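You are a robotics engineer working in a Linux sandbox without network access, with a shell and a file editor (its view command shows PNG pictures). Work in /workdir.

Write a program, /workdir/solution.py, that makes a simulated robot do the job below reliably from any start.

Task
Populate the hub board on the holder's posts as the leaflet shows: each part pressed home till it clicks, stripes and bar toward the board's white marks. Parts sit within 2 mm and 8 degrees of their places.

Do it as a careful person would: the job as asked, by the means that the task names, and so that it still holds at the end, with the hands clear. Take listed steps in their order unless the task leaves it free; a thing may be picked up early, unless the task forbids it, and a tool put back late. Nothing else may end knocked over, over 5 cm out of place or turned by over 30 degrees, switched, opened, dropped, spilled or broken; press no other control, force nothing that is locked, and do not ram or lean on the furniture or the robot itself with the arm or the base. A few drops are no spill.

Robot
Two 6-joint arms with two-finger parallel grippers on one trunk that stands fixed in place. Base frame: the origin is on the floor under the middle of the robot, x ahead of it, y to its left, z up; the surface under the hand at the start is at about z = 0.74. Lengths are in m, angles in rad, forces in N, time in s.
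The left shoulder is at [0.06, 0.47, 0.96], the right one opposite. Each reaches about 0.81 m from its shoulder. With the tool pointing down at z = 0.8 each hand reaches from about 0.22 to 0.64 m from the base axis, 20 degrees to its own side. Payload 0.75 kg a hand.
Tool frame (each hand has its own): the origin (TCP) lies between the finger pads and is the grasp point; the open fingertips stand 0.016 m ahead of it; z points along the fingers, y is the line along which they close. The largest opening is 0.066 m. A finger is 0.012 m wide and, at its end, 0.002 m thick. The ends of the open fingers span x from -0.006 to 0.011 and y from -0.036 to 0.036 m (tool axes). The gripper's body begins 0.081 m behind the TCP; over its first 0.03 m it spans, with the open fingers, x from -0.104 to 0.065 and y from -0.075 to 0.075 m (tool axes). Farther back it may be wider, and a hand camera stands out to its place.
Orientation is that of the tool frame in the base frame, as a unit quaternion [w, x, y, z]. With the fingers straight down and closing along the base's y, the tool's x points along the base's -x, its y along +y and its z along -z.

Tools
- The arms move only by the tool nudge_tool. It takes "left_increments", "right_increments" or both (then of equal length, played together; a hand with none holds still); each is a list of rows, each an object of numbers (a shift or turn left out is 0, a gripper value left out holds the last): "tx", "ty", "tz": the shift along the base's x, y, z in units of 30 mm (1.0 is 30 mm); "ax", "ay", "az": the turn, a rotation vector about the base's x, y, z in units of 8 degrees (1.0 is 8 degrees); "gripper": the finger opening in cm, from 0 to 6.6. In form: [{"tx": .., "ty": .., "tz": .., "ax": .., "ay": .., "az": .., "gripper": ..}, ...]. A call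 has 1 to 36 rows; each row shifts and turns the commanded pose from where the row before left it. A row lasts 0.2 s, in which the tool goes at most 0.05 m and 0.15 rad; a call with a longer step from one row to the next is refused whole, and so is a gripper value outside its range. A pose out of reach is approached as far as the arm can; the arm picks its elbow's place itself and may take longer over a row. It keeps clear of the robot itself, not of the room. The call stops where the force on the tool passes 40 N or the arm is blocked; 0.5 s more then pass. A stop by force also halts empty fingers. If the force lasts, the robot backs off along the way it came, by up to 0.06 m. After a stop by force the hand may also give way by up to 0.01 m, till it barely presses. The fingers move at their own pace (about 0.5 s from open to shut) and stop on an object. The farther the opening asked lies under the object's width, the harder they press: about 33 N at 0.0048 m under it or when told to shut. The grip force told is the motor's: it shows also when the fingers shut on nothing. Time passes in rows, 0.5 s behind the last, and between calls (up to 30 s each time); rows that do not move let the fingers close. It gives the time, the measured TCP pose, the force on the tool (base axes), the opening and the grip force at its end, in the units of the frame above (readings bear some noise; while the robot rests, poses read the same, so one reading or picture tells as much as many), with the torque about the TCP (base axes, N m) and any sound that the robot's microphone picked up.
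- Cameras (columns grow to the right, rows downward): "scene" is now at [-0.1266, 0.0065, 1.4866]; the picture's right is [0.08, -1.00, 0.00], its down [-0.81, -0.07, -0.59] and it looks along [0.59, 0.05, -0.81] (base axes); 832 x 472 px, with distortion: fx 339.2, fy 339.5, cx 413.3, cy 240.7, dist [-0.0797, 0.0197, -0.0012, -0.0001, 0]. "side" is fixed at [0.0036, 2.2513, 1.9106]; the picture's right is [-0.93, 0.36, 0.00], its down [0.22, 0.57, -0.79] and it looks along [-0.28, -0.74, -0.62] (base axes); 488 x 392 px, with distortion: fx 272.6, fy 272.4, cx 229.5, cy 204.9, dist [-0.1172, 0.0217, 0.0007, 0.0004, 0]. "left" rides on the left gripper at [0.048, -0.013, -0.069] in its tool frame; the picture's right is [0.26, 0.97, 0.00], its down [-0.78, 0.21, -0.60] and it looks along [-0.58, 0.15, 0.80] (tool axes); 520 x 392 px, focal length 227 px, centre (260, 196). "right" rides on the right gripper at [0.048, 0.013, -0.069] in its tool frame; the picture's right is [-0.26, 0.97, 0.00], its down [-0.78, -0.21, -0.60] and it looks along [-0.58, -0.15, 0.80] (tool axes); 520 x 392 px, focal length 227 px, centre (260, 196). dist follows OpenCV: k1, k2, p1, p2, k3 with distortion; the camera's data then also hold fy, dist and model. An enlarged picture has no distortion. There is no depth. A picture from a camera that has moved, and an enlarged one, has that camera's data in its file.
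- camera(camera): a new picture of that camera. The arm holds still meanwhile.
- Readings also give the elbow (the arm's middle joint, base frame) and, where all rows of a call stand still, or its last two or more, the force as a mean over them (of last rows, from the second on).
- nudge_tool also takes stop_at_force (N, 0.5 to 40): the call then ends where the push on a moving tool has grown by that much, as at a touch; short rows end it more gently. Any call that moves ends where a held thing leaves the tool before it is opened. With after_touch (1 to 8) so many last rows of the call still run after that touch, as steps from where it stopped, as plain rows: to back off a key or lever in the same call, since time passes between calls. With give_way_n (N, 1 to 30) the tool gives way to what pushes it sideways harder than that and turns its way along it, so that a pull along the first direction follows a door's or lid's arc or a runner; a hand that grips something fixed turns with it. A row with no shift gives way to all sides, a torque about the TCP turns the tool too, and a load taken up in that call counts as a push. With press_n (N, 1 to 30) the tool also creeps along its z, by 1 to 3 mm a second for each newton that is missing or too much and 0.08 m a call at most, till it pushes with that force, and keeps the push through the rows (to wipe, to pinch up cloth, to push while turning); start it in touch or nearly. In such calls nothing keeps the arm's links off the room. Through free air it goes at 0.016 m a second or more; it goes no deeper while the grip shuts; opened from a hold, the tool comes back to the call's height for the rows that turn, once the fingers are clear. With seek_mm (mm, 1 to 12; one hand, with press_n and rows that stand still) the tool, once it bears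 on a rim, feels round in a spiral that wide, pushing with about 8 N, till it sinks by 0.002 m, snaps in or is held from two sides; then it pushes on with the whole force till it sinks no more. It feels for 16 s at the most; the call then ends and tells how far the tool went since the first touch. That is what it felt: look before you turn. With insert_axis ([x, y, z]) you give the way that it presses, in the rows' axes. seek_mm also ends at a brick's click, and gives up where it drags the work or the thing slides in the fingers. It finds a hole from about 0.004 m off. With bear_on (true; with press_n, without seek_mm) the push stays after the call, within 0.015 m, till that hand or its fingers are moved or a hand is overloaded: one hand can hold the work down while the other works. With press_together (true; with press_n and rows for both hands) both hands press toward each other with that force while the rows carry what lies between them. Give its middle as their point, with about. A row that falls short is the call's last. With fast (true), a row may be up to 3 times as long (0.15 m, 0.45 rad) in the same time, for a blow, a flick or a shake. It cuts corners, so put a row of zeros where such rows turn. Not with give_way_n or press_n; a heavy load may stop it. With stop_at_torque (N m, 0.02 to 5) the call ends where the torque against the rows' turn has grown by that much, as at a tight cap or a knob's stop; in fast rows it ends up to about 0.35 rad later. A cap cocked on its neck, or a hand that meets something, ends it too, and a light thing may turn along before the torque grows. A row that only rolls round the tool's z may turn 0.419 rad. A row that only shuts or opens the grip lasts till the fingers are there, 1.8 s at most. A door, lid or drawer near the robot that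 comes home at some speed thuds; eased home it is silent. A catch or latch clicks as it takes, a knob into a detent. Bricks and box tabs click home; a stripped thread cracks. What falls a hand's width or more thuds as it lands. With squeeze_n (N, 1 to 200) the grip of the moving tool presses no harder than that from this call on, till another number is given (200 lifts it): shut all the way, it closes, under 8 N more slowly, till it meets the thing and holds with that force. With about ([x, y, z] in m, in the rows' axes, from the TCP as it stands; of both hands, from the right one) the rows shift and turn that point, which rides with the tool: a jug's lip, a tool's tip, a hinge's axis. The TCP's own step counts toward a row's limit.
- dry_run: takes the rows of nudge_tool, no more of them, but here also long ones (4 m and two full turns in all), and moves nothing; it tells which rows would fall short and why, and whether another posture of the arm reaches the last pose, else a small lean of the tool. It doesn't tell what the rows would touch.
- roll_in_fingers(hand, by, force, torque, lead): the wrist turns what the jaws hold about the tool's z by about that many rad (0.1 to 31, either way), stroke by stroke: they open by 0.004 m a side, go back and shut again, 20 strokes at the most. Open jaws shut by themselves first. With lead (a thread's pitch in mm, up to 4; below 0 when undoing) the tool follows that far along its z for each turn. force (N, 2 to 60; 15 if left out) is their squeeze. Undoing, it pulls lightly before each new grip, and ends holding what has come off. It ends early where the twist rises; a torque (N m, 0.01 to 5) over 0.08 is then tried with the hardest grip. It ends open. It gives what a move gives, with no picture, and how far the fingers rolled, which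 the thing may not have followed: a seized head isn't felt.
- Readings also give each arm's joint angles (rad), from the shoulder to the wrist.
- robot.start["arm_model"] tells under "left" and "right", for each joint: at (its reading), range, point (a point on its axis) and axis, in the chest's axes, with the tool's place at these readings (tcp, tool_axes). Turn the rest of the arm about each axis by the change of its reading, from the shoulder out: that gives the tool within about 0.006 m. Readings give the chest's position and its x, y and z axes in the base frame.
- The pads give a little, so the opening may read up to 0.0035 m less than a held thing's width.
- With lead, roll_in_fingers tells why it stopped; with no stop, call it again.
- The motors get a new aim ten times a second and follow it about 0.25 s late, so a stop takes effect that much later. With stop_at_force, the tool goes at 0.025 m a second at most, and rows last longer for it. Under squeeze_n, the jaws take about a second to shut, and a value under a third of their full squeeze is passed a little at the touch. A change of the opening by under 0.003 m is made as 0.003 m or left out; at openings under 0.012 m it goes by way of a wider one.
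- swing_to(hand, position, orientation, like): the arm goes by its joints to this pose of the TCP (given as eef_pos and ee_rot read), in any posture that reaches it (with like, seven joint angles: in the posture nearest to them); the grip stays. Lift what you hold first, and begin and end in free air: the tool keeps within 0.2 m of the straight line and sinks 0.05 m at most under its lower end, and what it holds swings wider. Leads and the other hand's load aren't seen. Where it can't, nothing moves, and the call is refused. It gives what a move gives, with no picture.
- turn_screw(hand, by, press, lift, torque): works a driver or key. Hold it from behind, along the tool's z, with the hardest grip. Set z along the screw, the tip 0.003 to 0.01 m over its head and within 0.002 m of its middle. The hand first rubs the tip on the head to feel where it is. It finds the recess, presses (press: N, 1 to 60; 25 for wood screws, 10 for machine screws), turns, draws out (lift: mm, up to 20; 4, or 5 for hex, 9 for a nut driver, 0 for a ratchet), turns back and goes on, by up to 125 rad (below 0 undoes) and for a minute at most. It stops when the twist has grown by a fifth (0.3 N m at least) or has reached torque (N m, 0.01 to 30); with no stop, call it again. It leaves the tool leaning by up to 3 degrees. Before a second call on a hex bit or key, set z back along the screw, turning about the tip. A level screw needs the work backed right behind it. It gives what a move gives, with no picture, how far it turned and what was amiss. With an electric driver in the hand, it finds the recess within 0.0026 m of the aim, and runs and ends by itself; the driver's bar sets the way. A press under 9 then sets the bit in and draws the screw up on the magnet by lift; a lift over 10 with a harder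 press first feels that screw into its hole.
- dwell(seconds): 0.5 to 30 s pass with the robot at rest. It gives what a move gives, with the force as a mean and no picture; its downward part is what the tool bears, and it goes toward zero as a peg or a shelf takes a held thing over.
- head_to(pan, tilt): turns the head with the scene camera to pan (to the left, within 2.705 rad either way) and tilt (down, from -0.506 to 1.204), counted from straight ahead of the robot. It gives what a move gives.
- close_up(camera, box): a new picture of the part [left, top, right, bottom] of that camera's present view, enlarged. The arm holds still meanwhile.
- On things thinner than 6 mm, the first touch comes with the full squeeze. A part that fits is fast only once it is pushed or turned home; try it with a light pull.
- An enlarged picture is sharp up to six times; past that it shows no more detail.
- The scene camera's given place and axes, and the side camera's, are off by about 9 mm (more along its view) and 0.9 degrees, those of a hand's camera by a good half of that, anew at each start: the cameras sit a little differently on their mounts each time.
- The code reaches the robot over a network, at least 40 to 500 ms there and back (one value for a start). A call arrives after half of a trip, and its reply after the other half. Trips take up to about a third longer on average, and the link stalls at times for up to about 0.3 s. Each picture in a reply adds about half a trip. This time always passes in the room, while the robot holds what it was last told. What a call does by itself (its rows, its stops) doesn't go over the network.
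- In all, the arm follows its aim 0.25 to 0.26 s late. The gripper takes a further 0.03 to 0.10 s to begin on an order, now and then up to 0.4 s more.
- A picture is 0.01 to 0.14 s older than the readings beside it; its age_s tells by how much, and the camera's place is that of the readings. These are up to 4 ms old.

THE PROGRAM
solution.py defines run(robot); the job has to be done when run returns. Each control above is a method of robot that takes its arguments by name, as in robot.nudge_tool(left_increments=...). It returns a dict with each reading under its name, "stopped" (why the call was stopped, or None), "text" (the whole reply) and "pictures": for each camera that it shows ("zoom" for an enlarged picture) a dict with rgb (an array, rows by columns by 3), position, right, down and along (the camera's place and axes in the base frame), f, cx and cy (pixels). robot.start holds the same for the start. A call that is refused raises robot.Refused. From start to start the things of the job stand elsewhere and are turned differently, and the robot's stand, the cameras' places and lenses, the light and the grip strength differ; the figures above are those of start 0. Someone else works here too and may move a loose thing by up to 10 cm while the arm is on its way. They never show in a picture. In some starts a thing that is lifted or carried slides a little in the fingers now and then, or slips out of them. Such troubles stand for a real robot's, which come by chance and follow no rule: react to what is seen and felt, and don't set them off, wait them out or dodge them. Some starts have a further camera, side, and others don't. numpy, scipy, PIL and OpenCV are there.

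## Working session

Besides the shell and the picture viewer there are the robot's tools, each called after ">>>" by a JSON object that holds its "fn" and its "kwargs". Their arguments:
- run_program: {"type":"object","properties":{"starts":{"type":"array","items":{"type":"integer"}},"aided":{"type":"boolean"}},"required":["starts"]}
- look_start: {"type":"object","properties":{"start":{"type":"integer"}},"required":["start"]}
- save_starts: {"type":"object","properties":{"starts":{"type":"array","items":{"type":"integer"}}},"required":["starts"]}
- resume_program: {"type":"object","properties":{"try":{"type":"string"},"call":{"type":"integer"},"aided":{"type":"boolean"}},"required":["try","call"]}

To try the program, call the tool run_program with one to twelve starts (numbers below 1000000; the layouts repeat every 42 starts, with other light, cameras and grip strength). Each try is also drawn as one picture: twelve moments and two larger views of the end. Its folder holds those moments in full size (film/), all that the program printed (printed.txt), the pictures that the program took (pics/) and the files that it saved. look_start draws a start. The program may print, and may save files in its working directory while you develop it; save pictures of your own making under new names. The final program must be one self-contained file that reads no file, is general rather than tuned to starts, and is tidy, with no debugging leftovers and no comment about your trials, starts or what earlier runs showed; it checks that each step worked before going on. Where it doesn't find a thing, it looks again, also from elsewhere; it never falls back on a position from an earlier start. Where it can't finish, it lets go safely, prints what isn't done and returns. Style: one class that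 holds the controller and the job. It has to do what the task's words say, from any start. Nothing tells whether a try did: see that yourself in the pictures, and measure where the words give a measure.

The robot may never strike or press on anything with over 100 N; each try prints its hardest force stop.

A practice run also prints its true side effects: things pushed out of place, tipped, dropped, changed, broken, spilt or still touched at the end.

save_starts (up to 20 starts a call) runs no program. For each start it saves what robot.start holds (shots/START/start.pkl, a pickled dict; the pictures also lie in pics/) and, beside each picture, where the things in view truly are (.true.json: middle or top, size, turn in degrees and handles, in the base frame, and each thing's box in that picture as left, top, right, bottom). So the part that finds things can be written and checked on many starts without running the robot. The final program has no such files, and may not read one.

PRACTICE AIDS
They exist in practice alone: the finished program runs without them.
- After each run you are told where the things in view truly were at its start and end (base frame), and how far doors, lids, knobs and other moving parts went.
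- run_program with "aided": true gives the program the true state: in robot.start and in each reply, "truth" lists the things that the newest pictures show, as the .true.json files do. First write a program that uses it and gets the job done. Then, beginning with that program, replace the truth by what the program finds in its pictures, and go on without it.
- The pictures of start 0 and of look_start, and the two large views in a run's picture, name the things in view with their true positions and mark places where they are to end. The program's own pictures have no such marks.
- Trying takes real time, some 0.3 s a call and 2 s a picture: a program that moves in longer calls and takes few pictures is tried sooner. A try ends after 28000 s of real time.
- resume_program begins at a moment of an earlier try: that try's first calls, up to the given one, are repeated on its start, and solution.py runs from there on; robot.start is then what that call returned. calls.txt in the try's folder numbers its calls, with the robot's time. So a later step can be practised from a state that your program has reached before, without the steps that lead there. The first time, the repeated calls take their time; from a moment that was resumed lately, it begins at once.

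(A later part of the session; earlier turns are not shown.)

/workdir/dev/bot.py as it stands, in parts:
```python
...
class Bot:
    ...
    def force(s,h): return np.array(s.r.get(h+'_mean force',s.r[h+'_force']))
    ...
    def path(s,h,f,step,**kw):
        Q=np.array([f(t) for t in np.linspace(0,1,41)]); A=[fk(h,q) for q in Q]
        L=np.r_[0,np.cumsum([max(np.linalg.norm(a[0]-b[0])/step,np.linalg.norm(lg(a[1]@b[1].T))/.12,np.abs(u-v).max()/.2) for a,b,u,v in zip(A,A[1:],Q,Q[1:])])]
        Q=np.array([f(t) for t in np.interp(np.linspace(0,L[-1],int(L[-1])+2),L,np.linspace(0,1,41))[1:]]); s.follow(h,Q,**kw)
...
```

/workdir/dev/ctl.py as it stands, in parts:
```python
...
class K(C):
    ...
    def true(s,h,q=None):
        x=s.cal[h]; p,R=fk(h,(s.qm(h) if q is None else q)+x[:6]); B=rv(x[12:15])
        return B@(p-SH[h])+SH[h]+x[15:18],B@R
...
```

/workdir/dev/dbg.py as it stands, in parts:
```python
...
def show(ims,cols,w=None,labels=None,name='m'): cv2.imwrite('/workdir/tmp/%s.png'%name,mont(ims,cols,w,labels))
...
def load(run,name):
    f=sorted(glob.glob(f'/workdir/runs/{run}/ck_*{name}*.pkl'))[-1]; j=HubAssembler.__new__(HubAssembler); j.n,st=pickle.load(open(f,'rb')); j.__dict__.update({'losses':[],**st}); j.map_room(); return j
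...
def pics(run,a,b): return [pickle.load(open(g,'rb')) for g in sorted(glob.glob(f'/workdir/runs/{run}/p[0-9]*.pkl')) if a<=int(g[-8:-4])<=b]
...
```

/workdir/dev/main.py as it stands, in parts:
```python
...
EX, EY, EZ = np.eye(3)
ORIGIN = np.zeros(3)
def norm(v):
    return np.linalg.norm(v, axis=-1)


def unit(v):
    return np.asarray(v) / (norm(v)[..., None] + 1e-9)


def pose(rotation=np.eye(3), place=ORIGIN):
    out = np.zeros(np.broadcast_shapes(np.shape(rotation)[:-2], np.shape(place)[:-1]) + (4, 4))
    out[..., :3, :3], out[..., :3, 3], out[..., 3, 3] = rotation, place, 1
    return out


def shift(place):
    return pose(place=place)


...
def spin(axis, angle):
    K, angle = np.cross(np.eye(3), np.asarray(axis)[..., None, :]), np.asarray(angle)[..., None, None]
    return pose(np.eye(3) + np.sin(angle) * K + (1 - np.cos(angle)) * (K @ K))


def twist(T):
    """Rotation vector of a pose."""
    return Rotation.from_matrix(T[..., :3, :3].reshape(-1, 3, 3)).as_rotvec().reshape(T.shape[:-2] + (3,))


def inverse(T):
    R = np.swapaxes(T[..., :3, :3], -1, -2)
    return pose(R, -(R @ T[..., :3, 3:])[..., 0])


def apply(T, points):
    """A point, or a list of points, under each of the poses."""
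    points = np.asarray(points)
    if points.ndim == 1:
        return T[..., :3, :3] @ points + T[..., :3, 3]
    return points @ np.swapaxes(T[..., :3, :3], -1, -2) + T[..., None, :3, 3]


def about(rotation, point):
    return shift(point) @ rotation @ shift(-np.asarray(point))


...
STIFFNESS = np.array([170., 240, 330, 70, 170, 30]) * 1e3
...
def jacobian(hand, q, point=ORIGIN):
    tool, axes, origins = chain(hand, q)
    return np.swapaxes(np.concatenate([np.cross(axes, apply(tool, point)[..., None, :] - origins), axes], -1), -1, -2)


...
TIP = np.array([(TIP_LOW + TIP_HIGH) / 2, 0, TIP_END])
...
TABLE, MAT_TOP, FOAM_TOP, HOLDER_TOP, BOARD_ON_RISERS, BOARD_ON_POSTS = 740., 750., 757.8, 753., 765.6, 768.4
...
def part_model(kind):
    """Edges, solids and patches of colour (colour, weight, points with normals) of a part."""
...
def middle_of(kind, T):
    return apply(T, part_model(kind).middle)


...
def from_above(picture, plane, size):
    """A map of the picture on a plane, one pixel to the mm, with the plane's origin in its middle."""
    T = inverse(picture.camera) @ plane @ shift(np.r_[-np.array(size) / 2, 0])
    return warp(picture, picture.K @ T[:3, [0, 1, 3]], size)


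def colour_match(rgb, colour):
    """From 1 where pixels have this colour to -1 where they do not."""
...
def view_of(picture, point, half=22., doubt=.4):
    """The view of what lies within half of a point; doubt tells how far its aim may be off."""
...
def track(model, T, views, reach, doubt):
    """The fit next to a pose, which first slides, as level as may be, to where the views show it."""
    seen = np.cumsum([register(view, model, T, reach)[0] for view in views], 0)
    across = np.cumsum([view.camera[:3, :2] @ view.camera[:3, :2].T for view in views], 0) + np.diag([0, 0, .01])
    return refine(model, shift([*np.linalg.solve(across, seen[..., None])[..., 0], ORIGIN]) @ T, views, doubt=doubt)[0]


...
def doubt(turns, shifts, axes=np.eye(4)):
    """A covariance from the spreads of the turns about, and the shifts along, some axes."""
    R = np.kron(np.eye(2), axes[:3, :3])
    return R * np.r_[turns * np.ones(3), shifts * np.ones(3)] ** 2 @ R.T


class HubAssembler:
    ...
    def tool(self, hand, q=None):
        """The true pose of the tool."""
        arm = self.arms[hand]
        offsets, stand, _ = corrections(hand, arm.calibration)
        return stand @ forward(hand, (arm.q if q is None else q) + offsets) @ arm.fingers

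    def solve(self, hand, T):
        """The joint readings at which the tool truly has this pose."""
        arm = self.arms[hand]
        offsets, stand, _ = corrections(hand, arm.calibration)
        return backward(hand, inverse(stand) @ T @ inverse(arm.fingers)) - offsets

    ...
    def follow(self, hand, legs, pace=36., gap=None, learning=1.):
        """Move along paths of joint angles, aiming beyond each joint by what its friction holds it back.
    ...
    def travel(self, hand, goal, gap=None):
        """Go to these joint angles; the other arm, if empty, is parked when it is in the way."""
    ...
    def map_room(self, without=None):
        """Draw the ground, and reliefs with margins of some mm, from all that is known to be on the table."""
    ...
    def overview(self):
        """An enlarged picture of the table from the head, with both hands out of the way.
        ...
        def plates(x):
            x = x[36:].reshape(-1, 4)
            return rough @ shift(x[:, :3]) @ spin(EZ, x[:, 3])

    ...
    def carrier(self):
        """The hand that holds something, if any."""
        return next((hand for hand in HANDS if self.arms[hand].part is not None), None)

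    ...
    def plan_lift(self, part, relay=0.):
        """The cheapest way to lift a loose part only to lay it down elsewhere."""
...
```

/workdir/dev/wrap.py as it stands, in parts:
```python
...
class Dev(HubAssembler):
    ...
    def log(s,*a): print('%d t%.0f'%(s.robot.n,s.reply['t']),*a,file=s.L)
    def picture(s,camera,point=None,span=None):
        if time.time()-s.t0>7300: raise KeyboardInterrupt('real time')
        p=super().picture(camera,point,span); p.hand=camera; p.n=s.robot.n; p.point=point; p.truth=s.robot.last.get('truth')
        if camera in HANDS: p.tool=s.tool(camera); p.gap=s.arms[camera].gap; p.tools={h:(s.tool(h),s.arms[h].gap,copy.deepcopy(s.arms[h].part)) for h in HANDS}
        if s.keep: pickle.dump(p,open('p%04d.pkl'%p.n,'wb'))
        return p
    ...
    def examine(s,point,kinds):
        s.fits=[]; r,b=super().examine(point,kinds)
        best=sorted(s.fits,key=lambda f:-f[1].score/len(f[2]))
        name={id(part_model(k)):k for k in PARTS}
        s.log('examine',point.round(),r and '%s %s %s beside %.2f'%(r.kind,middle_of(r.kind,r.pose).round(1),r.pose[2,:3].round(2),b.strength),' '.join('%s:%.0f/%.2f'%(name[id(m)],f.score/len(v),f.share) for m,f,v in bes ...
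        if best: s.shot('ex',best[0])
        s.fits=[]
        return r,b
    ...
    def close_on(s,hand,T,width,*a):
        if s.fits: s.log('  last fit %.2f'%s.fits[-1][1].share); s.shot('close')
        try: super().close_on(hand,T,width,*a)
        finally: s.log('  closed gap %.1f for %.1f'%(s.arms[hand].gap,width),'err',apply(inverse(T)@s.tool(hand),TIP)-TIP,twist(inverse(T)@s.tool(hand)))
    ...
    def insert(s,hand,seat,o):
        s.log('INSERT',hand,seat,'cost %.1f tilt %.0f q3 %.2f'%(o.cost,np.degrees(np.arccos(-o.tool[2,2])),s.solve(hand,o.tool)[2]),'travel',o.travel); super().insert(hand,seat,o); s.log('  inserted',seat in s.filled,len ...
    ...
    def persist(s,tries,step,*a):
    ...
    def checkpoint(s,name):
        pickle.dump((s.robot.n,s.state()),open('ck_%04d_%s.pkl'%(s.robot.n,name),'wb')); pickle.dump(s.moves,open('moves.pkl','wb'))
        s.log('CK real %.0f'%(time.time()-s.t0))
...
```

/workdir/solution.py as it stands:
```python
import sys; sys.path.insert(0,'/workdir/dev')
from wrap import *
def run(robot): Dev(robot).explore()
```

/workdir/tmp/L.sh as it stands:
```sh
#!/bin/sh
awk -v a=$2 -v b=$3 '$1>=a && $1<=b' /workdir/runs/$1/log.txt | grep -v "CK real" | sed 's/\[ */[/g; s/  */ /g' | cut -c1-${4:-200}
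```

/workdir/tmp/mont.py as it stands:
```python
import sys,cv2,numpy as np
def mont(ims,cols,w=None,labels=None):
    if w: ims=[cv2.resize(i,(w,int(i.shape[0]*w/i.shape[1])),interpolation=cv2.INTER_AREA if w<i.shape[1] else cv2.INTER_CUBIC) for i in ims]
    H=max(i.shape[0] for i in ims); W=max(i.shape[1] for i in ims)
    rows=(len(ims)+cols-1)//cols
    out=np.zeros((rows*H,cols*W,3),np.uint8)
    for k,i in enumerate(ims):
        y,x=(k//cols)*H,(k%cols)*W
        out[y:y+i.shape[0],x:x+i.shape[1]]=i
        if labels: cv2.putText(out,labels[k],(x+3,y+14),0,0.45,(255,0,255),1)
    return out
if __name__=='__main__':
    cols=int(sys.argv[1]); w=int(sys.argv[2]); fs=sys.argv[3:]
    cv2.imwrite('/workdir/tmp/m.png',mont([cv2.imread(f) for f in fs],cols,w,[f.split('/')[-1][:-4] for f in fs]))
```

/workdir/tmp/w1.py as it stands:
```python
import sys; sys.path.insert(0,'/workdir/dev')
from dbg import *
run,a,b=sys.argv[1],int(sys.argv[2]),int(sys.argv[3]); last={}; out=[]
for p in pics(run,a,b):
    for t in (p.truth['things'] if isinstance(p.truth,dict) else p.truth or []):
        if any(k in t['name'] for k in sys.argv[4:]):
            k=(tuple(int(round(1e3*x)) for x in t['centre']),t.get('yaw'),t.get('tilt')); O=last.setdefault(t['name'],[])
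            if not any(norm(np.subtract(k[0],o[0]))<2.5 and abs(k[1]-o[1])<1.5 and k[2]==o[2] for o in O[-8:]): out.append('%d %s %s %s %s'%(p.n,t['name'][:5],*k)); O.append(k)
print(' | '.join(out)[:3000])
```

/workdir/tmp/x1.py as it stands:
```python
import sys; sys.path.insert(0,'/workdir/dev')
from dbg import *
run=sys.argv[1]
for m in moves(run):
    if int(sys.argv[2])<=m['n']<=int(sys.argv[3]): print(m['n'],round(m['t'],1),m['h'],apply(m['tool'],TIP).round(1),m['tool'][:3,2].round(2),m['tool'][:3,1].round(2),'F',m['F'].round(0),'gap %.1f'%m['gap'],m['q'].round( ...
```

View /workdir/tmp/m.png

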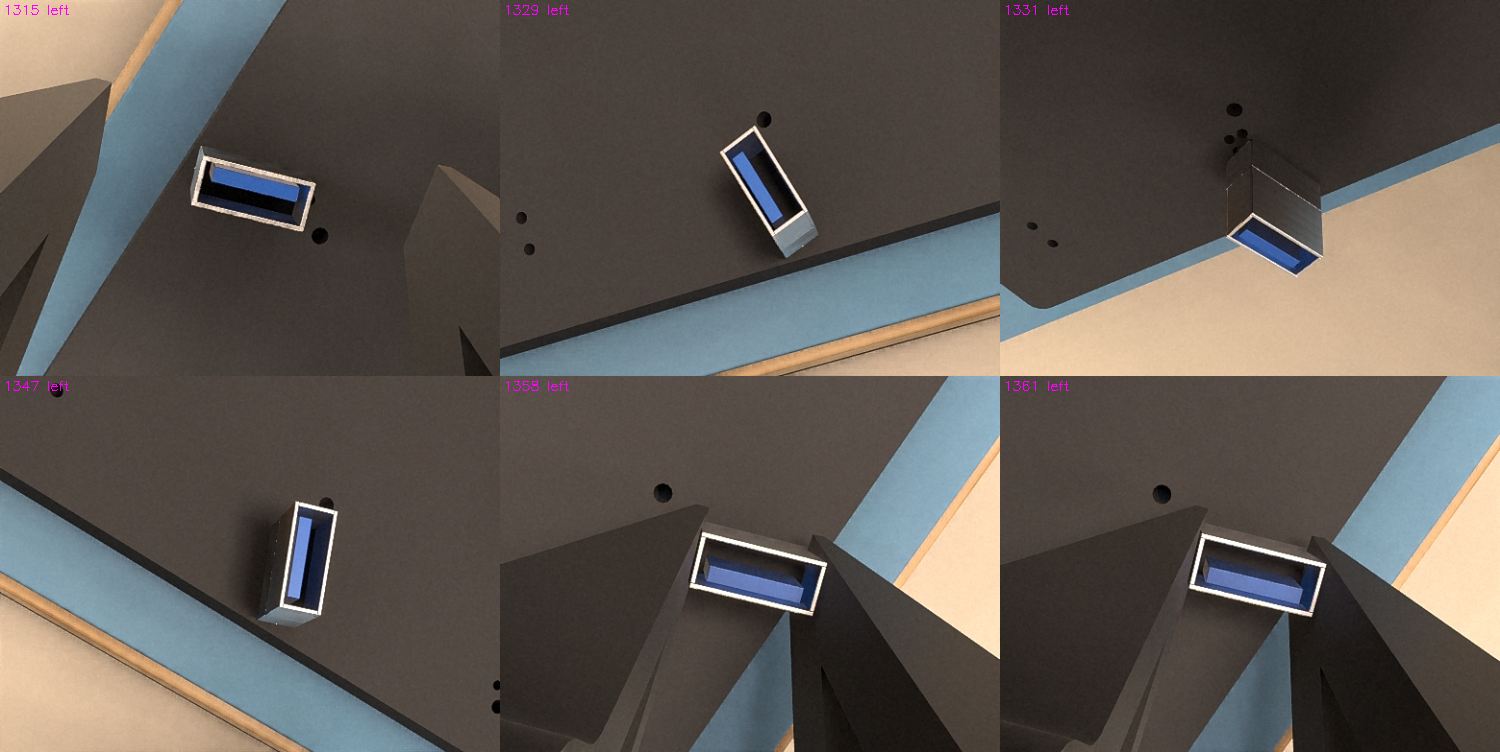

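```bash
cd /workdir; ls shots/22 shots/22/pics; python3 - <<'EOF'
import json,glob,numpy as np
for s in range(42):
    T=[]
    for f in sorted(glob.glob(f'shots/{s}/**/*.true.json',recursive=True)):
        d=json.load(open(f)); d=d['things'] if isinstance(d,dict) else d
        for t in d:
            if not any(t['name']==o['name'] and np.allclose(t['centre'],o['centre'],atol=.002) for o in T): T.append(t)
    b=[t for t in T if 'hub board' in t['name']]
    if not b: print(s,'no board',len(T)); continue
    c=1e3*np.array(b[0]['centre'][:2])-[75,150]; out=[]
    for t in T:
        p=1e3*np.array(t['centre']); u,v=-(p[1]-c[1]),p[0]-c[0]
        if t is not b[0] and 'chip' not in t['name'] and t.get('tilt',90)<60:
            for fu,fv in((-150,-72),(150,-40)):
                if abs(u-fu)<60 and abs(v-fv)<62:
                    du,dv=u-fu,v-fv; r=np.hypot(du-40*round(du/40),dv-42*round(dv/42))
                    out.append('%s%s(%.0f,%.0f,%.0f) y%.0f t%.0f'%('' if r<1.6 and abs(t['yaw']+90)<6 else '**',t['name'],u,v,p[2],t['yaw'],t['tilt']))
    print(s,len(T),' | '.join(out))
EOF
```

```text
shots/22:
pics
start.pkl

shots/22/pics:
000_left.json
000_left.png
000_left.true.json
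000_right.json
000_right.png
000_right.true.json
000_scene.json
000_scene.png
000_scene.true.json
000_side.json
000_side.png
000_side.true.json
0 16 
1 16 
2 16 
3 16 
4 16 
5 16 
6 16 upright usb socket(150,-83,763) y-90 t0
7 16 choke coil(150,2,763) y-90 t0
8 16 
9 16 
10 16 
11 16 
12 16 upright usb socket(150,-83,763) y-90 t0
13 16 
14 16 
15 16 **small capacitor(-172,-27,762) y-90 t0
16 16 
17 16 
18 16 upright usb socket(150,-83,763) y-90 t0
19 16 
20 16 
21 16 
22 16 **upright usb socket(-197,-71,764) y-70 t2
23 16 upright usb socket(150,-83,763) y-90 t0
24 16 
25 16 upright usb socket(150,-83,763) y-90 t0
26 16 **box fuse(-108,-70,761) y152 t0
27 16 square usb socket(-190,-72,764) y-90 t0
28 16 **box fuse(-138,-30,762) y116 t0
29 16 
30 16 
31 16 
32 16 
33 16 
34 16 **small capacitor(195,-80,763) y62 t0
35 16 
36 16 upright usb socket(-190,-115,763) y-90 t0
37 16 
38 16 
39 16 
40 16 upright usb socket(-190,-115,763) y-90 t0
41 15 choke coil(150,2,763) y-90 t0
```

```bash
cd /workdir; python3 tmp/x1.py 046_start167 612 648 | awk '$1==612||$1==613||$1==627||$1==628||$1==629||$1==643||$1==644||$1==645||$1==646'; python3 tmp/w1.py 046_start167 590 660 "small cap" "large hub"; for s in 183 194; do grep -B6 -A3 "passed its limit" runs/047_start$s/log.txt | grep -v "CK real" | sed 's/\[ */[/g; s/  */ /g' | cut -c1-200; done
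```

```text
612 1498.6 left [328.2  41.6 767.3] [-0.51  0.01 -0.86] [ 0.21  0.97 -0.11] F [ 3. -3.  0.] gap 7.6 [0.87 1.07 0.84 0.33 1.59 0.56]
613 1501.1 left [328.   41.4 802.4] [-0.51  0.01 -0.86] [ 0.21  0.97 -0.11] F [-9. 11.  0.] gap 0.0 [0.87 1.02 0.83 0.34 1.66 0.58]
627 1538.7 left [325.5  42.3 764.9] [-0.5  -0.02 -0.87] [ 0.19  0.97 -0.13] F [ 11. -13.   1.] gap 7.2 [0.87 1.03 0.92 0.35 1.53 0.54]
628 1540.8 left [321.   44.9 774.2] [-0.51  0.   -0.86] [ 0.19  0.97 -0.11] F [-7.  9.  4.] gap 0.0 [0.87 1.02 0.92 0.34 1.56 0.56]
629 1542.9 left [320.8  45.  773.2] [-0.51  0.01 -0.86] [ 0.19  0.97 -0.11] F [-8.  9.  3.] gap 0.0 [0.87 1.02 0.92 0.34 1.56 0.56]
643 1585.5 left [326.6  44.3 765. ] [-0.61 -0.08 -0.79] [-0.21 -0.94  0.25] F [ 6. -6. -0.] gap 7.2 [ 0.82  1.06  0.91  0.47  1.59 -2.73]
644 1587.5 left [322.1  46.3 768.3] [-0.62 -0.06 -0.78] [-0.21 -0.95  0.24] F [-7.  9.  5.] gap 7.2 [ 0.83  1.06  0.91  0.47  1.61 -2.72]
645 1589.5 left [322.1  45.8 768.7] [-0.62 -0.07 -0.78] [-0.21 -0.95  0.24] F [-7.  7.  5.] gap 7.2 [ 0.83  1.06  0.91  0.47  1.61 -2.72]
646 1591.6 left [321.9  46.  793.4] [-0.62 -0.06 -0.78] [-0.2  -0.95  0.24] F [ 0. -0. -6.] gap 7.2 [ 0.83  1.01  0.92  0.47  1.65 -2.69]
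592 large (471, -105, 772) -90.0 0 | 592 small (455, 169, 744) -127.0 90 | 592 small (328, 42, 764) 108.0 6 | 592 small (502, -368, 744) 20.0 90 | 603 small (574, -133, 754) -38.0 90 | 617 small (328, 42, 764) 108.0 8 | 633 small (328, 43, 763) 109.0 16 | 647 small (326, 43, 789) 104.0 24 | 652 small (467, -63, 783) -91.0 1 | 658 small (466, -64, 775) -90.0 1 | 659 small (455, 169, 744) -127.0 90
659 t1770 settle l 1.3 -0.2,0.0,-0.6
661 t1774 settle l 0.9 0.7,0.3,-0.3 -0.6,-0.2,-0.3
662 t1776 closed gap 6.3 for 7.8 err [0.45 -0.49 0.05] [0.01 0. 0.01]
665 t1781 hold l small_cap True views 1 share 0.57 len 61 d [4.08 0.05 1.6 ] rot [0.02 0.41 -0.01] mid [1.64 0.01 20.61] gap 6.3 bite [7.13 0. ]
665 t1781 INSERT left ('small_cap', 42, -4) cost 10.8 tilt 7 q3 0.50 travel 9.0
667 t1792 TEXT stopped in row 21 (left hand): the force on the tool passed its limit at 40 N (the readings are from after the stop); the commanded pose is now the measured one
667 t1792 TROUBLE the left arm fell short: stopped in row 21 (left hand): the force on the tool passed its limit at 40 N (the readings are from after the stop); the commanded pose is now the measured 
669 t1793 hold l small_cap True views 1 share 0.76 len 52 d [-0.44 -0.08 -0.51] rot [-0.01 -0.08 0.01] mid [1.2 -0.07 20.1 ] gap 6.3 bite [8.49 0. ]
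672 t1800 hold l small_cap False views 2 share 0.30 len 152 d [0. 0. 0.] rot [0. 0. 0.] mid [1.2 -0.07 20.1 ] gap 6.3 bite [8.49 0. ]
345 t995 surveyed 16 -> 16 {}
345 t995 PICK left fuse [375. 97. 764.] cost 1.4 own 0.8 tilt 19 hz -0.94 w 4.0 9.0 bite [29.59 0.02]
347 t1009 last fit 0.88
352 t1020 settle l 1.3 0.7,1.4,-0.3 1.1,-1.0,1.5 1.0,-1.3,0.4 -0.2,0.1,0.5
357 t1032 settle l 0.9 0.3,-1.4,0.8 1.4,-1.5,2.0 -0.1,0.8,-0.9 -0.4,0.1,-0.9 -0.5,-0.1,-0.5
358 t1033 closed gap 3.3 for 4.0 err [-0.42 -0.01 1.36] [0. -0. -0.]
359 t1036 TEXT stopped in row 8 (left hand): the force on the tool passed its limit at 40 N (the readings are from after the stop); the commanded pose is now the measured one
359 t1036 TROUBLE the left arm fell short: stopped in row 8 (left hand): the force on the tool passed its limit at 40 N (the readings are from after the stop); the commanded pose is now the measured o
362 t1040 hold l fuse True views 1 share 0.79 len 17 d [0.02 -0.37 0.67] rot [0.01 0.03 -0.01] mid [0.29 -0.36 16.63] gap 3.3 bite [36.4 0.05]
365 t1047 hold l fuse True views 2 share 0.81 len 63 d [-1.15 0.26 1.89] rot [0. -0.03 0.01] mid [-0.85 -0.1 18.52] gap 3.3 bite [17.72 0.27]
```

```bash
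cd /workdir; grep -n "STIFFNESS\|^SLACK\|^TIP\|^FLARE" src/a_geom.py; grep -n "def eased" -A16 src/a_geom.py; grep -n "def commanded" -A10 src/a_geom.py;  grep -n "def jacobian" -A10 src/a_geom.py; grep -n "def strain" -A22 src/a_geom.py; python3 tmp/x1.py 047_start194 357 362; python3 tmp/w1.py 047_start194 340 366 "box fuse" "large hub"; grep -n "PICK.*small_cap \[41[0-9]" -A12 runs/047_start183/log.txt | sed 's/\[ */[/g; s/  */ /g' | cut -c1-160 | head -30
```

```text
113:SLACK = np.array([2.5, 14.7, 6.3, 2.9, 2.9, 3.]) * 1e-3     # how far friction holds a joint behind its aim
115:STIFFNESS = np.array([170., 240, 330, 70, 170, 30]) * 1e3
148:    return forward(hand, aims + SAG_LOAD * jacobian(hand, aims, -130 * EZ)[..., 2, :] / STIFFNESS)
199:TIP_LOW, TIP_HIGH, TIP_END, TIP_THICK = -1.4, 8.6, 16.1, 1.75
200:FLARE_LOW, FLARE_HIGH, FLARE_INNER, FLARE_OUTER = .41, .21, .105, .40
201:TIP = np.array([(TIP_LOW + TIP_HIGH) / 2, 0, TIP_END])
172:def eased(hand, path, pace):
173-    """Steps of at most pace mm along a path of joint angles, starting and ending gently."""
174-    T = forward(hand, path)
175-    rows = np.max([norm(np.diff(T[:, :3, 3], axis=0)) / pace, norm(twist(T[1:] @ inverse(T[:-1]))) / .12,
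176-                   np.abs(np.diff(path, axis=0)).max(1) / .22], 0)
177-    rows = np.r_[0, np.cumsum(rows + 1e-9)]
178-    count = int(rows[-1] + 2 * min(rows[-1], 1)) + 1
179-    speed = np.minimum(np.minimum(np.arange(count), np.arange(count)[::-1]) * .4 + .25, 1)
180-    return np.stack([np.interp(np.cumsum(speed) / speed.sum() * rows[-1], rows, joint) for joint in path.T], -1)
181-
182-
183-def corrections(hand, x):
184-    """Joint offsets, true stand of the arm and true camera mount from 18 calibration values."""
185-    stand = shift(x[..., 15:18]) @ about(turn(x[..., 12:15]), SHOULDER[hand])
186-    mount = shift(x[..., 9:12]) @ about(turn(x[..., 6:9]), CAMERA[hand][:3, 3]) @ CAMERA[hand]
187-    return x[..., :6], stand, mount
188-
146:def commanded(hand, aims):
147-    """The poses to command so that the soft joints, under the arm's weight, pull toward these angles."""
148-    return forward(hand, aims + SAG_LOAD * jacobian(hand, aims, -130 * EZ)[..., 2, :] / STIFFNESS)
149-
150-
151-def backward(hand, T):
152-    """Nominal joint angles for a pose of the tool; the arm is stretched where that is too far."""
153-    w = apply(T, -WRIST_TO_TCP * EZ) - SHOULDER[hand]
154-    d = norm(w)
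155-    pan, dip = np.arctan2(w[..., 1], w[..., 0]), np.arctan2(norm(w[..., :2]), w[..., 2])
156-    upper, fore = (np.arccos(np.clip((a * a + d * d - b * b) / (2 * a * d), -1, 1))
141:def jacobian(hand, q, point=ORIGIN):
142-    tool, axes, origins = chain(hand, q)
143-    return np.swapaxes(np.concatenate([np.cross(axes, apply(tool, point)[..., None, :] - origins), axes], -1), -1, -2)
144-
145-
146-def commanded(hand, aims):
147-    """The poses to command so that the soft joints, under the arm's weight, pull toward these angles."""
148-    return forward(hand, aims + SAG_LOAD * jacobian(hand, aims, -130 * EZ)[..., 2, :] / STIFFNESS)
149-
150-
151-def backward(hand, T):
286:def strain(hand, q):
287-    """A cost for postures near the arm's limits; infinite beyond them, or where the arm meets the robot."""
288-    fold = -85 * np.sin(q[:, 4]) * np.cos(q[:, 5]) - 87 * np.cos(q[:, 4])
289-    room = np.minimum(q - JOINT_LOW, JOINT_HIGH - q)
290-    cost = (np.maximum(1 - room / [.1, .1, .65, .2, .3, .2], 0) ** 2 * [1, 1, 8, 1, 1, 1]).sum(1)
291-    cost[(room < 0).any(1) | (fold > 95)] = np.inf
292-    live = np.flatnonzero(cost < np.inf)
293-    above = over_platform(hand, q[live])
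294-    cost[live] += np.where(above > 3, 3 * np.maximum(1 - above / 25, 0) ** 2, np.inf)
295-    return cost
357 1031.9 left [372.9  98.6 766.1] [-0.32  0.02 -0.95] [ 0.48  0.86 -0.15] F [-9.  9.  3.] gap 13.2 [0.78 0.89 1.15 0.16 1.4  0.18]
358 1033.4 left [373.3  98.5 765.1] [-0.33  0.02 -0.95] [ 0.48  0.86 -0.15] F [ 9. -9.  0.] gap 3.3 [0.78 0.89 1.15 0.16 1.4  0.18]
359 1036.0 left [367.5 103.6 774.7] [-0.35  0.04 -0.94] [ 0.48  0.87 -0.14] F [ 1. -2.  3.] gap 3.3 [0.78 0.88 1.15 0.16 1.45 0.19]
360 1037.5 left [367.5 103.4 774.3] [-0.35  0.04 -0.94] [ 0.48  0.87 -0.14] F [ 1. -0.  3.] gap 3.3 [0.78 0.88 1.15 0.16 1.45 0.19]
361 1039.7 left [365.  105.8 796.2] [-0.36  0.06 -0.93] [ 0.48  0.87 -0.14] F [ 3. -2. -6.] gap 3.3 [0.78 0.85 1.14 0.16 1.51 0.2 ]
341 large (471, -5, 772) -90.0 0 | 341 box f (371, 103, 763) 152.0 7 | 341 box f (280, -1, 742) -12.0 90 | 341 box f (524, -219, 752) 0.0 90 | 343 box f (384, 64, 752) -113.0 90 | 362 large (464, 2, 772) -89.0 0 | 362 box f (362, 110, 793) 150.0 6 | 362 box f (518, -212, 752) 1.0 90 | 362 box f (377, 71, 752) -113.0 90 | 364 box f (363, 110, 796) 150.0 6
```

```bash
cd /workdir; cat > dev/stuck.py <<'EOF'
import sys; sys.path.insert(0,'/workdir/dev')
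from wrap import *
NAMES={'small capacitor':'small_cap','upright usb socket':'usb','box fuse':'fuse','square usb socket':'host','choke coil':'coil'}
class S(Dev):
    def truth(s,hand,point):
        p=s.picture(hand,point,60); T=p.truth['things'] if isinstance(p.truth,dict) else p.truth
        t=min(T,key=lambda t:norm(1e3*np.array(t['centre'])-point)); o=[t for t in T if t is not T][-1]
        return '%s %s y%s t%s'%(t['name'][:7],(1e3*np.array(t['centre'])).round(),t['yaw'],t['tilt'])
    def prepare(s):
        s.persist(4,s.calibrate); p=s.overview(); T=p.truth['things'] if isinstance(p.truth,dict) else p.truth
        T=list(T)+[dict(name='small capacitor',centre=[.328,.042,.764],tilt=6)]*bool(s.plates['mat'][1,3]<-80)
        t=[t for t in T if t['name'] in NAMES and t['tilt']<30 and .7605<t['centre'][2]<.766][-1]
        part,_=s.examine(1e3*np.array(t['centre']),[NAMES[t['name']]]); s.loose.append(part); s.map_room()
        plan=s.plan_lift(part); hand,pick=plan.hand,plan.pick
        up = unit(EZ - pick.tool[:3, 1] * pick.tool[2, 1])
        s.travel(hand, s.solve(hand, shift(35 * up) @ pick.tool), pick.width + 18)
        point = middle_of(part.kind, part.pose)
        fit = track(part_model(part.kind), part.pose, [view_of(s.picture(hand, point, 50), point, 25, .05)], 5, doubt([.03, .03, .06], [2.5, 2.5, .15]))
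        T = shift(middle_of(part.kind, fit.pose) - point) @ about(spin(EZ, twist(fit.pose @ inverse(part.pose))[2]), point) @ pick.tool
        T[2, 3] = pick.tool[2, 3]
        s.close_on(hand,T,pick.width,pick.travel,-12*up)
        s.arms[hand].part=Record(kind=part.kind,hold=inverse(s.tool(hand))@fit.pose,known=None,pins_seen=False)
        s.log('gripped',part.kind,hand,'w',pick.width,'tilt %.0f'%np.degrees(np.arccos(-T[2,2])),s.truth(hand,point)); s.checkpoint('grip')
    def wriggle(s,mode,force=12,swings=(0,0,.1,.2,.3,.4,.5,.5)):
        hand=s.carrier(); arm=s.arms[hand]; start=s.tool(hand); foot=(start@arm.part.hold)[:3,3]
        axis={'twist':EZ,'rock':unit(np.cross(start[:3,1],EZ))}[mode]
        for swing in swings:
            T=s.tool(hand); foot=(T@arm.part.hold)[:3,3]
            give=jacobian(hand,arm.q+arm.calibration[:6],arm.part.hold[:3,3])[2]/STIFFNESS
            T=pose(start[:3,:3],ORIGIN); T=shift(foot-(T@arm.part.hold)[:3,3])@T
            a=swing*np.sin(np.linspace(0,2*np.pi,17))
            q=s.solve(hand,about(spin(axis,a),foot)@T)+force*give
            try: s.follow(hand,[[arm.q,q[0]],q] if swing else [[arm.q,q[0]]],6.,learning=0)
            except RuntimeError as e: s.log('ERR',e)
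            d=apply(s.tool(hand),TIP)-apply(start,TIP)
            s.log(mode,swing,'moved',d.round(1),'F',arm.force.round(),'gap %.1f'%arm.gap,s.truth(hand,foot+5*EZ))
            if d[2]>16 or arm.gap<1.5: break
def run(robot):
    s=S(robot)
    try: s.prepare(); s.wriggle('twist')
    except Exception: s.log(traceback.format_exc())
    print(''.join(l for l in open('log.txt') if any(k in l for k in('grip','twist','rock','ERR','TEXT','Error'))))
EOF
echo "import sys; sys.path.insert(0,'/workdir/dev')
from stuck import *" > solution.py; python3 -c "import solution"
```

```text
(no output)
```

>>> {"fn": "run_program", "kwargs": {"starts": [15,22,26,28,34,41], "aided": true}}

```text
start 15: the program ran to its end; ended at 219 s after 88 calls; force stops 0; side effects: hb small2 is still touched; picture: runs/048_start15/film.png
truly, at the start (base frame, m): large hub board middle [0.516, 0.195, 0.769], turned -90.0 degrees; upright usb socket middle [0.436, 0.155, 0.753], turned 9.0 degrees; small capacitor middle [0.277, -0.039, 0.744], turned -17.0 degrees; box fuse middle [0.355, 0.08, 0.752], turned -155.0 degrees; square usb socket middle [0.31, 0.012, 0.755], turned -69.0 degrees; box fuse middle [0.351, 0.115, 0.752], turned -47.0 degrees; small capacitor middle [0.384, 0.028, 0.754], turned 15.0 degrees; large capacitor middle [0.325, 0.106, 0.756], turned -26.0 degrees; upright usb socket middle [0.298, 0.168, 0.753], turned -165.0 degrees; tall crystal middle [0.348, -0.043, 0.756], turned 160.0 degrees; small capacitor middle [0.414, 0.217, 0.762], turned -90.0 degrees; upright usb socket middle [0.333, -0.093, 0.753], turned 11.0 degrees; box fuse middle [0.408, -0.213, 0.742], turned -167.0 degrees; power jack middle [0.321, -0.068,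 0.755], turned -9.0 degrees; chip module middle [0.52, -0.137, 0.756], turned -137.0 degrees; small capacitor middle [0.308, -0.202, 0.744], turned 70.0 degrees
truly, at the end (base frame, m): large hub board middle [0.516, 0.195, 0.769], turned -90.0 degrees; upright usb socket middle [0.436, 0.155, 0.753], turned 9.0 degrees; box fuse middle [0.355, 0.08, 0.752], turned -155.0 degrees; square usb socket middle [0.31, 0.012, 0.755], turned -69.0 degrees; box fuse middle [0.351, 0.115, 0.752], turned -47.0 degrees; small capacitor middle [0.384, 0.028, 0.754], turned 15.0 degrees; large capacitor middle [0.325, 0.106, 0.756], turned -26.0 degrees; upright usb socket middle [0.298, 0.168, 0.753], turned -165.0 degrees; tall crystal middle [0.348, -0.043, 0.756], turned 156.0 degrees; small capacitor middle [0.425, 0.207, 0.785], turned -93.0 degrees; upright usb socket middle [0.333, -0.093, 0.753], turned 11.0 degrees; box fuse middle [0.408, -0.213, 0.742], turned -167.0 degrees; power jack middle [0.321, -0.068, 0.755], turned -10.0 degrees; chip module middle [0.52, -0.137, 0.756], turned -137.0 degrees; small capacitor middle [0.308, -0.202, 0.744], turned 70.0 degrees; box fuse middle [0.312, 0.062, 0.752], turned 101.0 degrees
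78 t202 gripped small_cap left w 7.8 tilt 0 small c [414. 217. 762.] y-90.0 t0
80 t204 twist 0 moved [0.3 0.1 0.7] F [  2.  -2. -15.] gap 6.7 small c [414. 217. 762.] y-90.0 t0
82 t206 twist 0 moved [ 0.4 -0.   1.5] F [  0.  -2. -14.] gap 6.7 small c [414. 217. 763.] y-90.0 t0
84 t209 twist 0.1 moved [ 0.7 -0.4  2.7] F [ 8. -5. -9.] gap 6.7 small c [414. 217. 764.] y-88.0 t0
86 t213 twist 0.2 moved [ 5.3 -4.6 11.1] F [ 8. -7. -4.] gap 6.7 small c [419. 212. 773.] y-93.0 t1
88 t218 twist 0.3 moved [11.8 -9.6 23.5] F [ 7. -4. -5.] gap 6.7 small c [425. 207. 785.] y-93.0 t2

start 22: the program ran to its end; ended at 229 s after 91 calls; force stops 0; side effects: hb port0 is still touched; picture: runs/048_start22/film.png
truly, at the start (base frame, m): large hub board middle [0.516, 0.145, 0.769], turned -90.0 degrees; upright usb socket middle [0.37, 0.192, 0.764], turned -70.0 degrees; small capacitor middle [0.342, 0.008, 0.754], turned 95.0 degrees; square usb socket middle [0.368, -0.003, 0.755], turned 62.0 degrees; small capacitor middle [0.354, 0.06, 0.754], turned 117.0 degrees; large capacitor middle [0.6, 0.156, 0.749], turned 24.0 degrees; upright usb socket middle [0.298, 0.152, 0.753], turned 123.0 degrees; tall crystal middle [0.307, -0.011, 0.752], turned 49.0 degrees; small capacitor middle [0.285, 0.068, 0.744], turned 158.0 degrees; upright usb socket middle [0.267, -0.149, 0.743], turned 179.0 degrees; box fuse middle [0.322, -0.211, 0.752], turned -13.0 degrees; power jack middle [0.625, 0.086, 0.749], turned 15.0 degrees; chip module middle [0.327, -0.168, 0.756], turned -179.0 degrees; box fuse middle [0.344, -0.091, 0.752], turned -117.0 degrees; choke coil middle [0.525, -0.137, 0.756], turned 135.0 degrees; upright usb socket middle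 [0.428, -0.239, 0.743], turned 112.0 degrees
truly, at the end (base frame, m): large hub board middle [0.519, 0.145, 0.769], turned -90.0 degrees; upright usb socket middle [0.378, 0.189, 0.78], turned -70.0 degrees; small capacitor middle [0.343, 0.01, 0.754], turned 95.0 degrees; square usb socket middle [0.369, -0.002, 0.755], turned 62.0 degrees; small capacitor middle [0.356, 0.062, 0.754], turned 117.0 degrees; large capacitor middle [0.603, 0.161, 0.749], turned 43.0 degrees; upright usb socket middle [0.3, 0.154, 0.753], turned 123.0 degrees; tall crystal middle [0.308, -0.009, 0.752], turned 49.0 degrees; small capacitor middle [0.285, 0.068, 0.744], turned 158.0 degrees; upright usb socket middle [0.267, -0.149, 0.743], turned 179.0 degrees; box fuse middle [0.323, -0.209, 0.752], turned -13.0 degrees; power jack middle [0.625, 0.086, 0.749], turned 15.0 degrees; chip module middle [0.327, -0.166, 0.756], turned -179.0 degrees; box fuse middle [0.345, -0.089, 0.752], turned -118.0 degrees; choke coil middle [0.525, -0.136, 0.756], turned 135.0 degrees; upright usb socket middle [0.428, -0.239, 0.743], turned 112.0 degrees
79 t206 gripped usb left w 6.2 tilt 0 upright [369. 192. 764.] y-70.0 t1
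81 t208 twist 0 moved [0.3 0.3 0.3] F [ -2.   0. -13.] gap 4.9 upright [370. 192. 765.] y-70.0 t1
83 t211 twist 0 moved [0.4 0.3 1. ] F [ -1.   1. -14.] gap 4.9 upright [370. 192. 765.] y-70.0 t1
85 t214 twist 0.1 moved [1.2 0.4 2.2] F [  4.  -3. -18.] gap 4.9 upright [371. 192. 766.] y-70.0 t1
87 t218 twist 0.2 moved [2.3 1.  3.4] F [ 10.  -8. -17.] gap 4.9 upright [372. 193. 767.] y-71.0 t1
89 t223 twist 0.3 moved [3.5 1.4 4.8] F [  8.  -4. -15.] gap 5.1 upright [373. 195. 768.] y-71.0 t8
91 t228 twist 0.4 moved [ 8.9 -4.4 17.1] F [ 7. -5. -3.] gap 4.9 upright [378. 189. 780.] y-70.0 t9

start 26: the program ran to its end; ended at 217 s after 94 calls; force stops 0; side effects: hb fuse0 is still touched; picture: runs/048_start26/film.png
truly, at the start (base frame, m): large hub board middle [0.516, 0.145, 0.769], turned -90.0 degrees; upright usb socket middle [0.371, 0.034, 0.753], turned 1.0 degrees; small capacitor middle [0.318, -0.116, 0.754], turned 61.0 degrees; box fuse middle [0.371, 0.103, 0.761], turned 152.0 degrees; square usb socket middle [0.297, 0.128, 0.755], turned 76.0 degrees; small capacitor middle [0.374, -0.049, 0.754], turned 58.0 degrees; large capacitor middle [0.304, 0.03, 0.756], turned 54.0 degrees; upright usb socket middle [0.61, 0.119, 0.743], turned 104.0 degrees; tall crystal middle [0.269, 0.074, 0.742], turned -174.0 degrees; small capacitor middle [0.277, -0.132, 0.744], turned -179.0 degrees; upright usb socket middle [0.48, -0.184, 0.753], turned -156.0 degrees; power jack middle [0.331, 0.021, 0.755], turned 95.0 degrees; chip module middle [0.476, -0.136, 0.756], turned 124.0 degrees; small capacitor middle [0.344, -0.241, 0.744], turned 158.0 degrees; box fuse middle [0.384, 0.064, 0.752], turned -113.0 degrees; choke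 coil middle [0.297, -0.167, 0.756], turned 164.0 degrees
truly, at the end (base frame, m): large hub board middle [0.516, 0.145, 0.769], turned -90.0 degrees; upright usb socket middle [0.371, 0.034, 0.753], turned 1.0 degrees; small capacitor middle [0.318, -0.117, 0.754], turned 61.0 degrees; box fuse middle [0.377, 0.095, 0.779], turned 152.0 degrees; square usb socket middle [0.297, 0.128, 0.755], turned 76.0 degrees; small capacitor middle [0.374, -0.049, 0.754], turned 58.0 degrees; large capacitor middle [0.304, 0.03, 0.756], turned 54.0 degrees; upright usb socket middle [0.61, 0.119, 0.743], turned 104.0 degrees; tall crystal middle [0.269, 0.074, 0.742], turned -174.0 degrees; small capacitor middle [0.277, -0.132, 0.744], turned -179.0 degrees; upright usb socket middle [0.48, -0.184, 0.753], turned -156.0 degrees; power jack middle [0.331, 0.021, 0.755], turned 95.0 degrees; chip module middle [0.476, -0.136, 0.756], turned 124.0 degrees; small capacitor middle [0.344, -0.241, 0.744], turned 158.0 degrees; box fuse middle [0.384, 0.064, 0.752], turned -113.0 degrees; choke coil middle [0.297, -0.167, 0.756], turned 164.0 degrees
86 t206 gripped fuse left w 4.0 tilt 0 box fus [371. 103. 761.] y152.0 t0
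88 t208 twist 0 moved [-0.3 -0.2  0.4] F [  3.  -4. -17.] gap 3.2 box fus [371. 103. 762.] y152.0 t0
90 t210 twist 0 moved [-0.3 -0.4  0.9] F [ -3.   1. -16.] gap 3.2 box fus [371. 103. 763.] y152.0 t0
92 t213 twist 0.1 moved [-0.1 -0.4  2.4] F [  2.  -4. -11.] gap 3.2 box fus [371. 102. 764.] y152.0 t0
94 t216 twist 0.2 moved [ 5.8 -7.8 18. ] F [ 4. -5. -0.] gap 3.2 box fus [377.  95. 779.] y152.0 t2

start 28: the program ran to its end; ended at 221 s after 92 calls; force stops 0; side effects: hb fuse1 is still touched; picture: runs/048_start28/film.png
truly, at the start (base frame, m): large hub board middle [0.516, 0.145, 0.769], turned -90.0 degrees; upright usb socket middle [0.354, -0.08, 0.753], turned -140.0 degrees; small capacitor middle [0.306, 0.032, 0.754], turned 9.0 degrees; box fuse middle [0.347, 0.009, 0.752], turned 6.0 degrees; square usb socket middle [0.356, 0.037, 0.755], turned -49.0 degrees; box fuse middle [0.411, 0.133, 0.762], turned 116.0 degrees; small capacitor middle [0.578, -0.056, 0.754], turned -74.0 degrees; large capacitor middle [0.626, 0.04, 0.746], turned -58.0 degrees; upright usb socket middle [0.287, 0.092, 0.748], turned 122.0 degrees; tall crystal middle [0.3, 0.202, 0.752], turned -8.0 degrees; small capacitor middle [0.371, 0.008, 0.754], turned -2.0 degrees; upright usb socket middle [0.559, -0.156, 0.753], turned 157.0 degrees; power jack middle [0.468, -0.098, 0.755], turned 111.0 degrees; chip module middle [0.507, -0.174, 0.756], turned 16.0 degrees; small capacitor middle [0.334, -0.207, 0.754], turned 41.0 degrees; box fuse middle [0.341, 0.069, 0.752], turned 77.0 degrees
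truly, at the end (base frame, m): large hub board middle [0.52, 0.144, 0.769], turned -91.0 degrees; upright usb socket middle [0.356, -0.079, 0.753], turned -140.0 degrees; small capacitor middle [0.309, 0.034, 0.754], turned 8.0 degrees; box fuse middle [0.349, 0.01, 0.752], turned 5.0 degrees; square usb socket middle [0.359, 0.038, 0.755], turned -49.0 degrees; box fuse middle [0.421, 0.126, 0.784], turned 117.0 degrees; large capacitor middle [0.626, 0.04, 0.746], turned -58.0 degrees; upright usb socket middle [0.287, 0.092, 0.748], turned 123.0 degrees; tall crystal middle [0.304, 0.204, 0.752], turned -9.0 degrees; small capacitor middle [0.373, 0.009, 0.754], turned -2.0 degrees; upright usb socket middle [0.56, -0.157, 0.753], turned 156.0 degrees; power jack middle [0.47, -0.098, 0.755], turned 111.0 degrees; chip module middle [0.508, -0.174, 0.756], turned 15.0 degrees; small capacitor middle [0.335, -0.205, 0.754], turned 41.0 degrees; box fuse middle [0.344, 0.07, 0.752], turned 77.0 degrees; choke coil middle [0.254, -0.127, 0.746], turned 104.0 degrees
82 t205 gripped fuse left w 4.0 tilt 0 box fus [411. 133. 762.] y116.0 t0
84 t207 twist 0 moved [0.5 0.1 0.3] F [  5.  -4. -18.] gap 3.0 box fus [411. 133. 762.] y116.0 t0
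86 t209 twist 0 moved [ 1.1 -0.   2. ] F [  7.  -6. -18.] gap 3.0 box fus [413. 133. 764.] y116.0 t0
88 t213 twist 0.1 moved [ 2.6 -0.5  4. ] F [  4.  -3. -18.] gap 3.0 box fus [413. 133. 766.] y116.0 t1
90 t216 twist 0.2 moved [ 3.9 -0.4  6. ] F [  7.  -5. -17.] gap 3.4 box fus [415. 133. 767.] y118.0 t1
92 t221 twist 0.3 moved [10.6 -7.7 22.9] F [ 8. -7. -4.] gap 3.0 box fus [421. 126. 784.] y117.0 t1

start 34: the program ran to its end; ended at 256 s after 92 calls; force stops 0; side effects: hb small3 is still touched; picture: runs/048_start34/film.png
truly, at the start (base frame, m): large hub board middle [0.566, 0.245, 0.769], turned -90.0 degrees; upright usb socket middle [0.343, 0.278, 0.753], turned 13.0 degrees; small capacitor middle [0.42, 0.121, 0.754], turned 35.0 degrees; square usb socket middle [0.678, 0.3, 0.745], turned 86.0 degrees; small capacitor middle [0.393, 0.092, 0.754], turned -43.0 degrees; large capacitor middle [0.631, 0.058, 0.756], turned 164.0 degrees; upright usb socket middle [0.419, 0.18, 0.753], turned -86.0 degrees; tall crystal middle [0.347, 0.118, 0.752], turned 108.0 degrees; small capacitor middle [0.417, 0.333, 0.744], turned 12.0 degrees; upright usb socket middle [0.379, -0.028, 0.753], turned -93.0 degrees; box fuse middle [0.52, -0.093, 0.752], turned 134.0 degrees; power jack middle [0.39, 0.174, 0.755], turned 138.0 degrees; chip module middle [0.357, -0.062, 0.756], turned -29.0 degrees; small capacitor middle [0.411, -0.1, 0.763], turned 62.0 degrees; box fuse middle [0.329, 0.195, 0.742], turned 103.0 degrees; choke coil middle [0.567, -0.024, 0.756], turned -53.0 degrees
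truly, at the end (base frame, m): large hub board middle [0.566, 0.245, 0.769], turned -90.0 degrees; upright usb socket middle [0.343, 0.277, 0.753], turned 13.0 degrees; small capacitor middle [0.421, 0.12, 0.754], turned -32.0 degrees; square usb socket middle [0.678, 0.3, 0.745], turned 86.0 degrees; small capacitor middle [0.395, 0.092, 0.754], turned 24.0 degrees; large capacitor middle [0.632, 0.057, 0.756], turned -106.0 degrees; upright usb socket middle [0.42, 0.18, 0.753], turned -86.0 degrees; tall crystal middle [0.348, 0.117, 0.752], turned 108.0 degrees; small capacitor middle [0.417, 0.333, 0.744], turned 12.0 degrees; upright usb socket middle [0.381, -0.028, 0.753], turned -93.0 degrees; box fuse middle [0.522, -0.093, 0.752], turned 134.0 degrees; power jack middle [0.391, 0.173, 0.755], turned 141.0 degrees; chip module middle [0.359, -0.063, 0.756], turned -29.0 degrees; small capacitor middle [0.422, -0.088, 0.795], turned 68.0 degrees; box fuse middle [0.329, 0.195, 0.742], turned 103.0 degrees; upright usb socket middle [0.338, -0.158, 0.743], turned -135.0 degrees
82 t236 gripped small_cap right w 7.8 tilt 0 small c [ 411. -100.  763.] y62.0 t1
84 t239 twist 0 moved [0.2 0.2 0.9] F [  2.   2. -13.] gap 6.5 small c [ 412. -100.  764.] y62.0 t0
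86 t242 twist 0 moved [0.7 0.  2.6] F [  1.   0. -17.] gap 6.5 small c [ 412. -100.  766.] y63.0 t1
88 t246 twist 0.1 moved [1.2 0.3 2.9] F [  4.   4. -16.] gap 6.5 small c [ 412. -100.  766.] y63.0 t1
90 t250 twist 0.2 moved [1.9 0.8 4.9] F [  7.   7. -13.] gap 6.7 small c [416. -96. 777.] y67.0 t0
92 t255 twist 0.3 moved [10.7 12.4 31.9] F [ 7.  7. -1.] gap 6.7 small c [422. -88. 795.] y68.0 t1

start 41: the program ran to its end; ended at 16 s after 14 calls; force stops 0; side effects: none; picture: runs/048_start41/film.png
truly, at the start (base frame, m): large hub board middle [0.516, 0.045, 0.769], turned -90.0 degrees; upright usb socket middle [0.37, -0.064, 0.753], turned 125.0 degrees; square usb socket middle [0.26, 0.022, 0.75], turned -107.0 degrees; box fuse middle [0.338, 0.107, 0.752], turned 81.0 degrees; large capacitor middle [0.345, -0.113, 0.756], turned 77.0 degrees; upright usb socket middle [0.568, -0.166, 0.753], turned 138.0 degrees; upright usb socket middle [0.482, -0.285, 0.753], turned 161.0 degrees; box fuse middle [0.299, -0.35, 0.742], turned -47.0 degrees; power jack middle [0.295, -0.072, 0.755], turned 159.0 degrees; chip module middle [0.311, -0.223, 0.756], turned 114.0 degrees; box fuse middle [0.35, -0.154, 0.752], turned -23.0 degrees; choke coil middle [0.443, -0.255, 0.763], turned -90.0 degrees; upright usb socket middle [0.401, -0.321, 0.753], turned -104.0 degrees; hub kit board middle [0.441, -0.105, 0.752], turned -90.0 degrees; board holder middle [0.471, -0.105, 0.761], turned -90.0 degrees
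truly, at the end (base frame, m): large hub board middle [0.516, 0.045, 0.769], turned -90.0 degrees; upright usb socket middle [0.37, -0.064, 0.753], turned 125.0 degrees; small capacitor middle [0.455, 0.169, 0.744], turned -127.0 degrees; box fuse middle [0.473, -0.202, 0.752], turned -9.0 degrees; square usb socket middle [0.26, 0.022, 0.75], turned -107.0 degrees; box fuse middle [0.338, 0.107, 0.752], turned 81.0 degrees; small capacitor middle [0.328, 0.041, 0.763], turned 109.0 degrees; large capacitor middle [0.345, -0.113, 0.756], turned 77.0 degrees; upright usb socket middle [0.568, -0.166, 0.753], turned 138.0 degrees; tall crystal middle [0.612, 0.063, 0.742], turned 177.0 degrees; small capacitor middle [0.574, -0.133, 0.754], turned -38.0 degrees; upright usb socket middle [0.482, -0.285, 0.753], turned 161.0 degrees; box fuse middle [0.299, -0.35, 0.742], turned -47.0 degrees; power jack middle [0.295, -0.072, 0.755], turned 159.0 degrees; chip module middle [0.311, -0.223, 0.756], turned 114.0 degrees; small capacitor middle [0.502, -0.368, 0.744], turned 20.0 degrees
    try: s.prepare(); s.wriggle('twist')
    raise RuntimeError(trouble or 'a step took too many tries')
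RuntimeError: the mat is not in sight
```

```bash
cd /workdir; python3 - <<'EOF'
import sys; sys.path.insert(0,'dev')
from dbg import *
p=[p for p in pics('048_start41',0,20) if p.hand=='scene'][1]; table=shift([450, 0, MAT_TOP]) @ spin(EZ, -np.pi / 2)
im,inside=from_above(p,table,(800,640)); m=colour_match(im,'mat')
show([p.rgb[...,::-1],im[::-1,:,::-1].astype(np.uint8).copy(),cv2.cvtColor(np.uint8(127+127*m[::-1]),cv2.COLOR_GRAY2BGR)],2,700)
for xy in((500,300),(450,200),(100,300),(750,300),(400,600)): print(xy,im[xy[1],xy[0]])
EOF
```

```text
(500, 300) [82.93 70.   62.48]
(450, 200) [139.9  165.04 172.75]
(100, 300) [251.5  212.33 167.67]
(750, 300) [235.03 195.26 154.94]
(400, 600) [255.   241.6  204.53]
```

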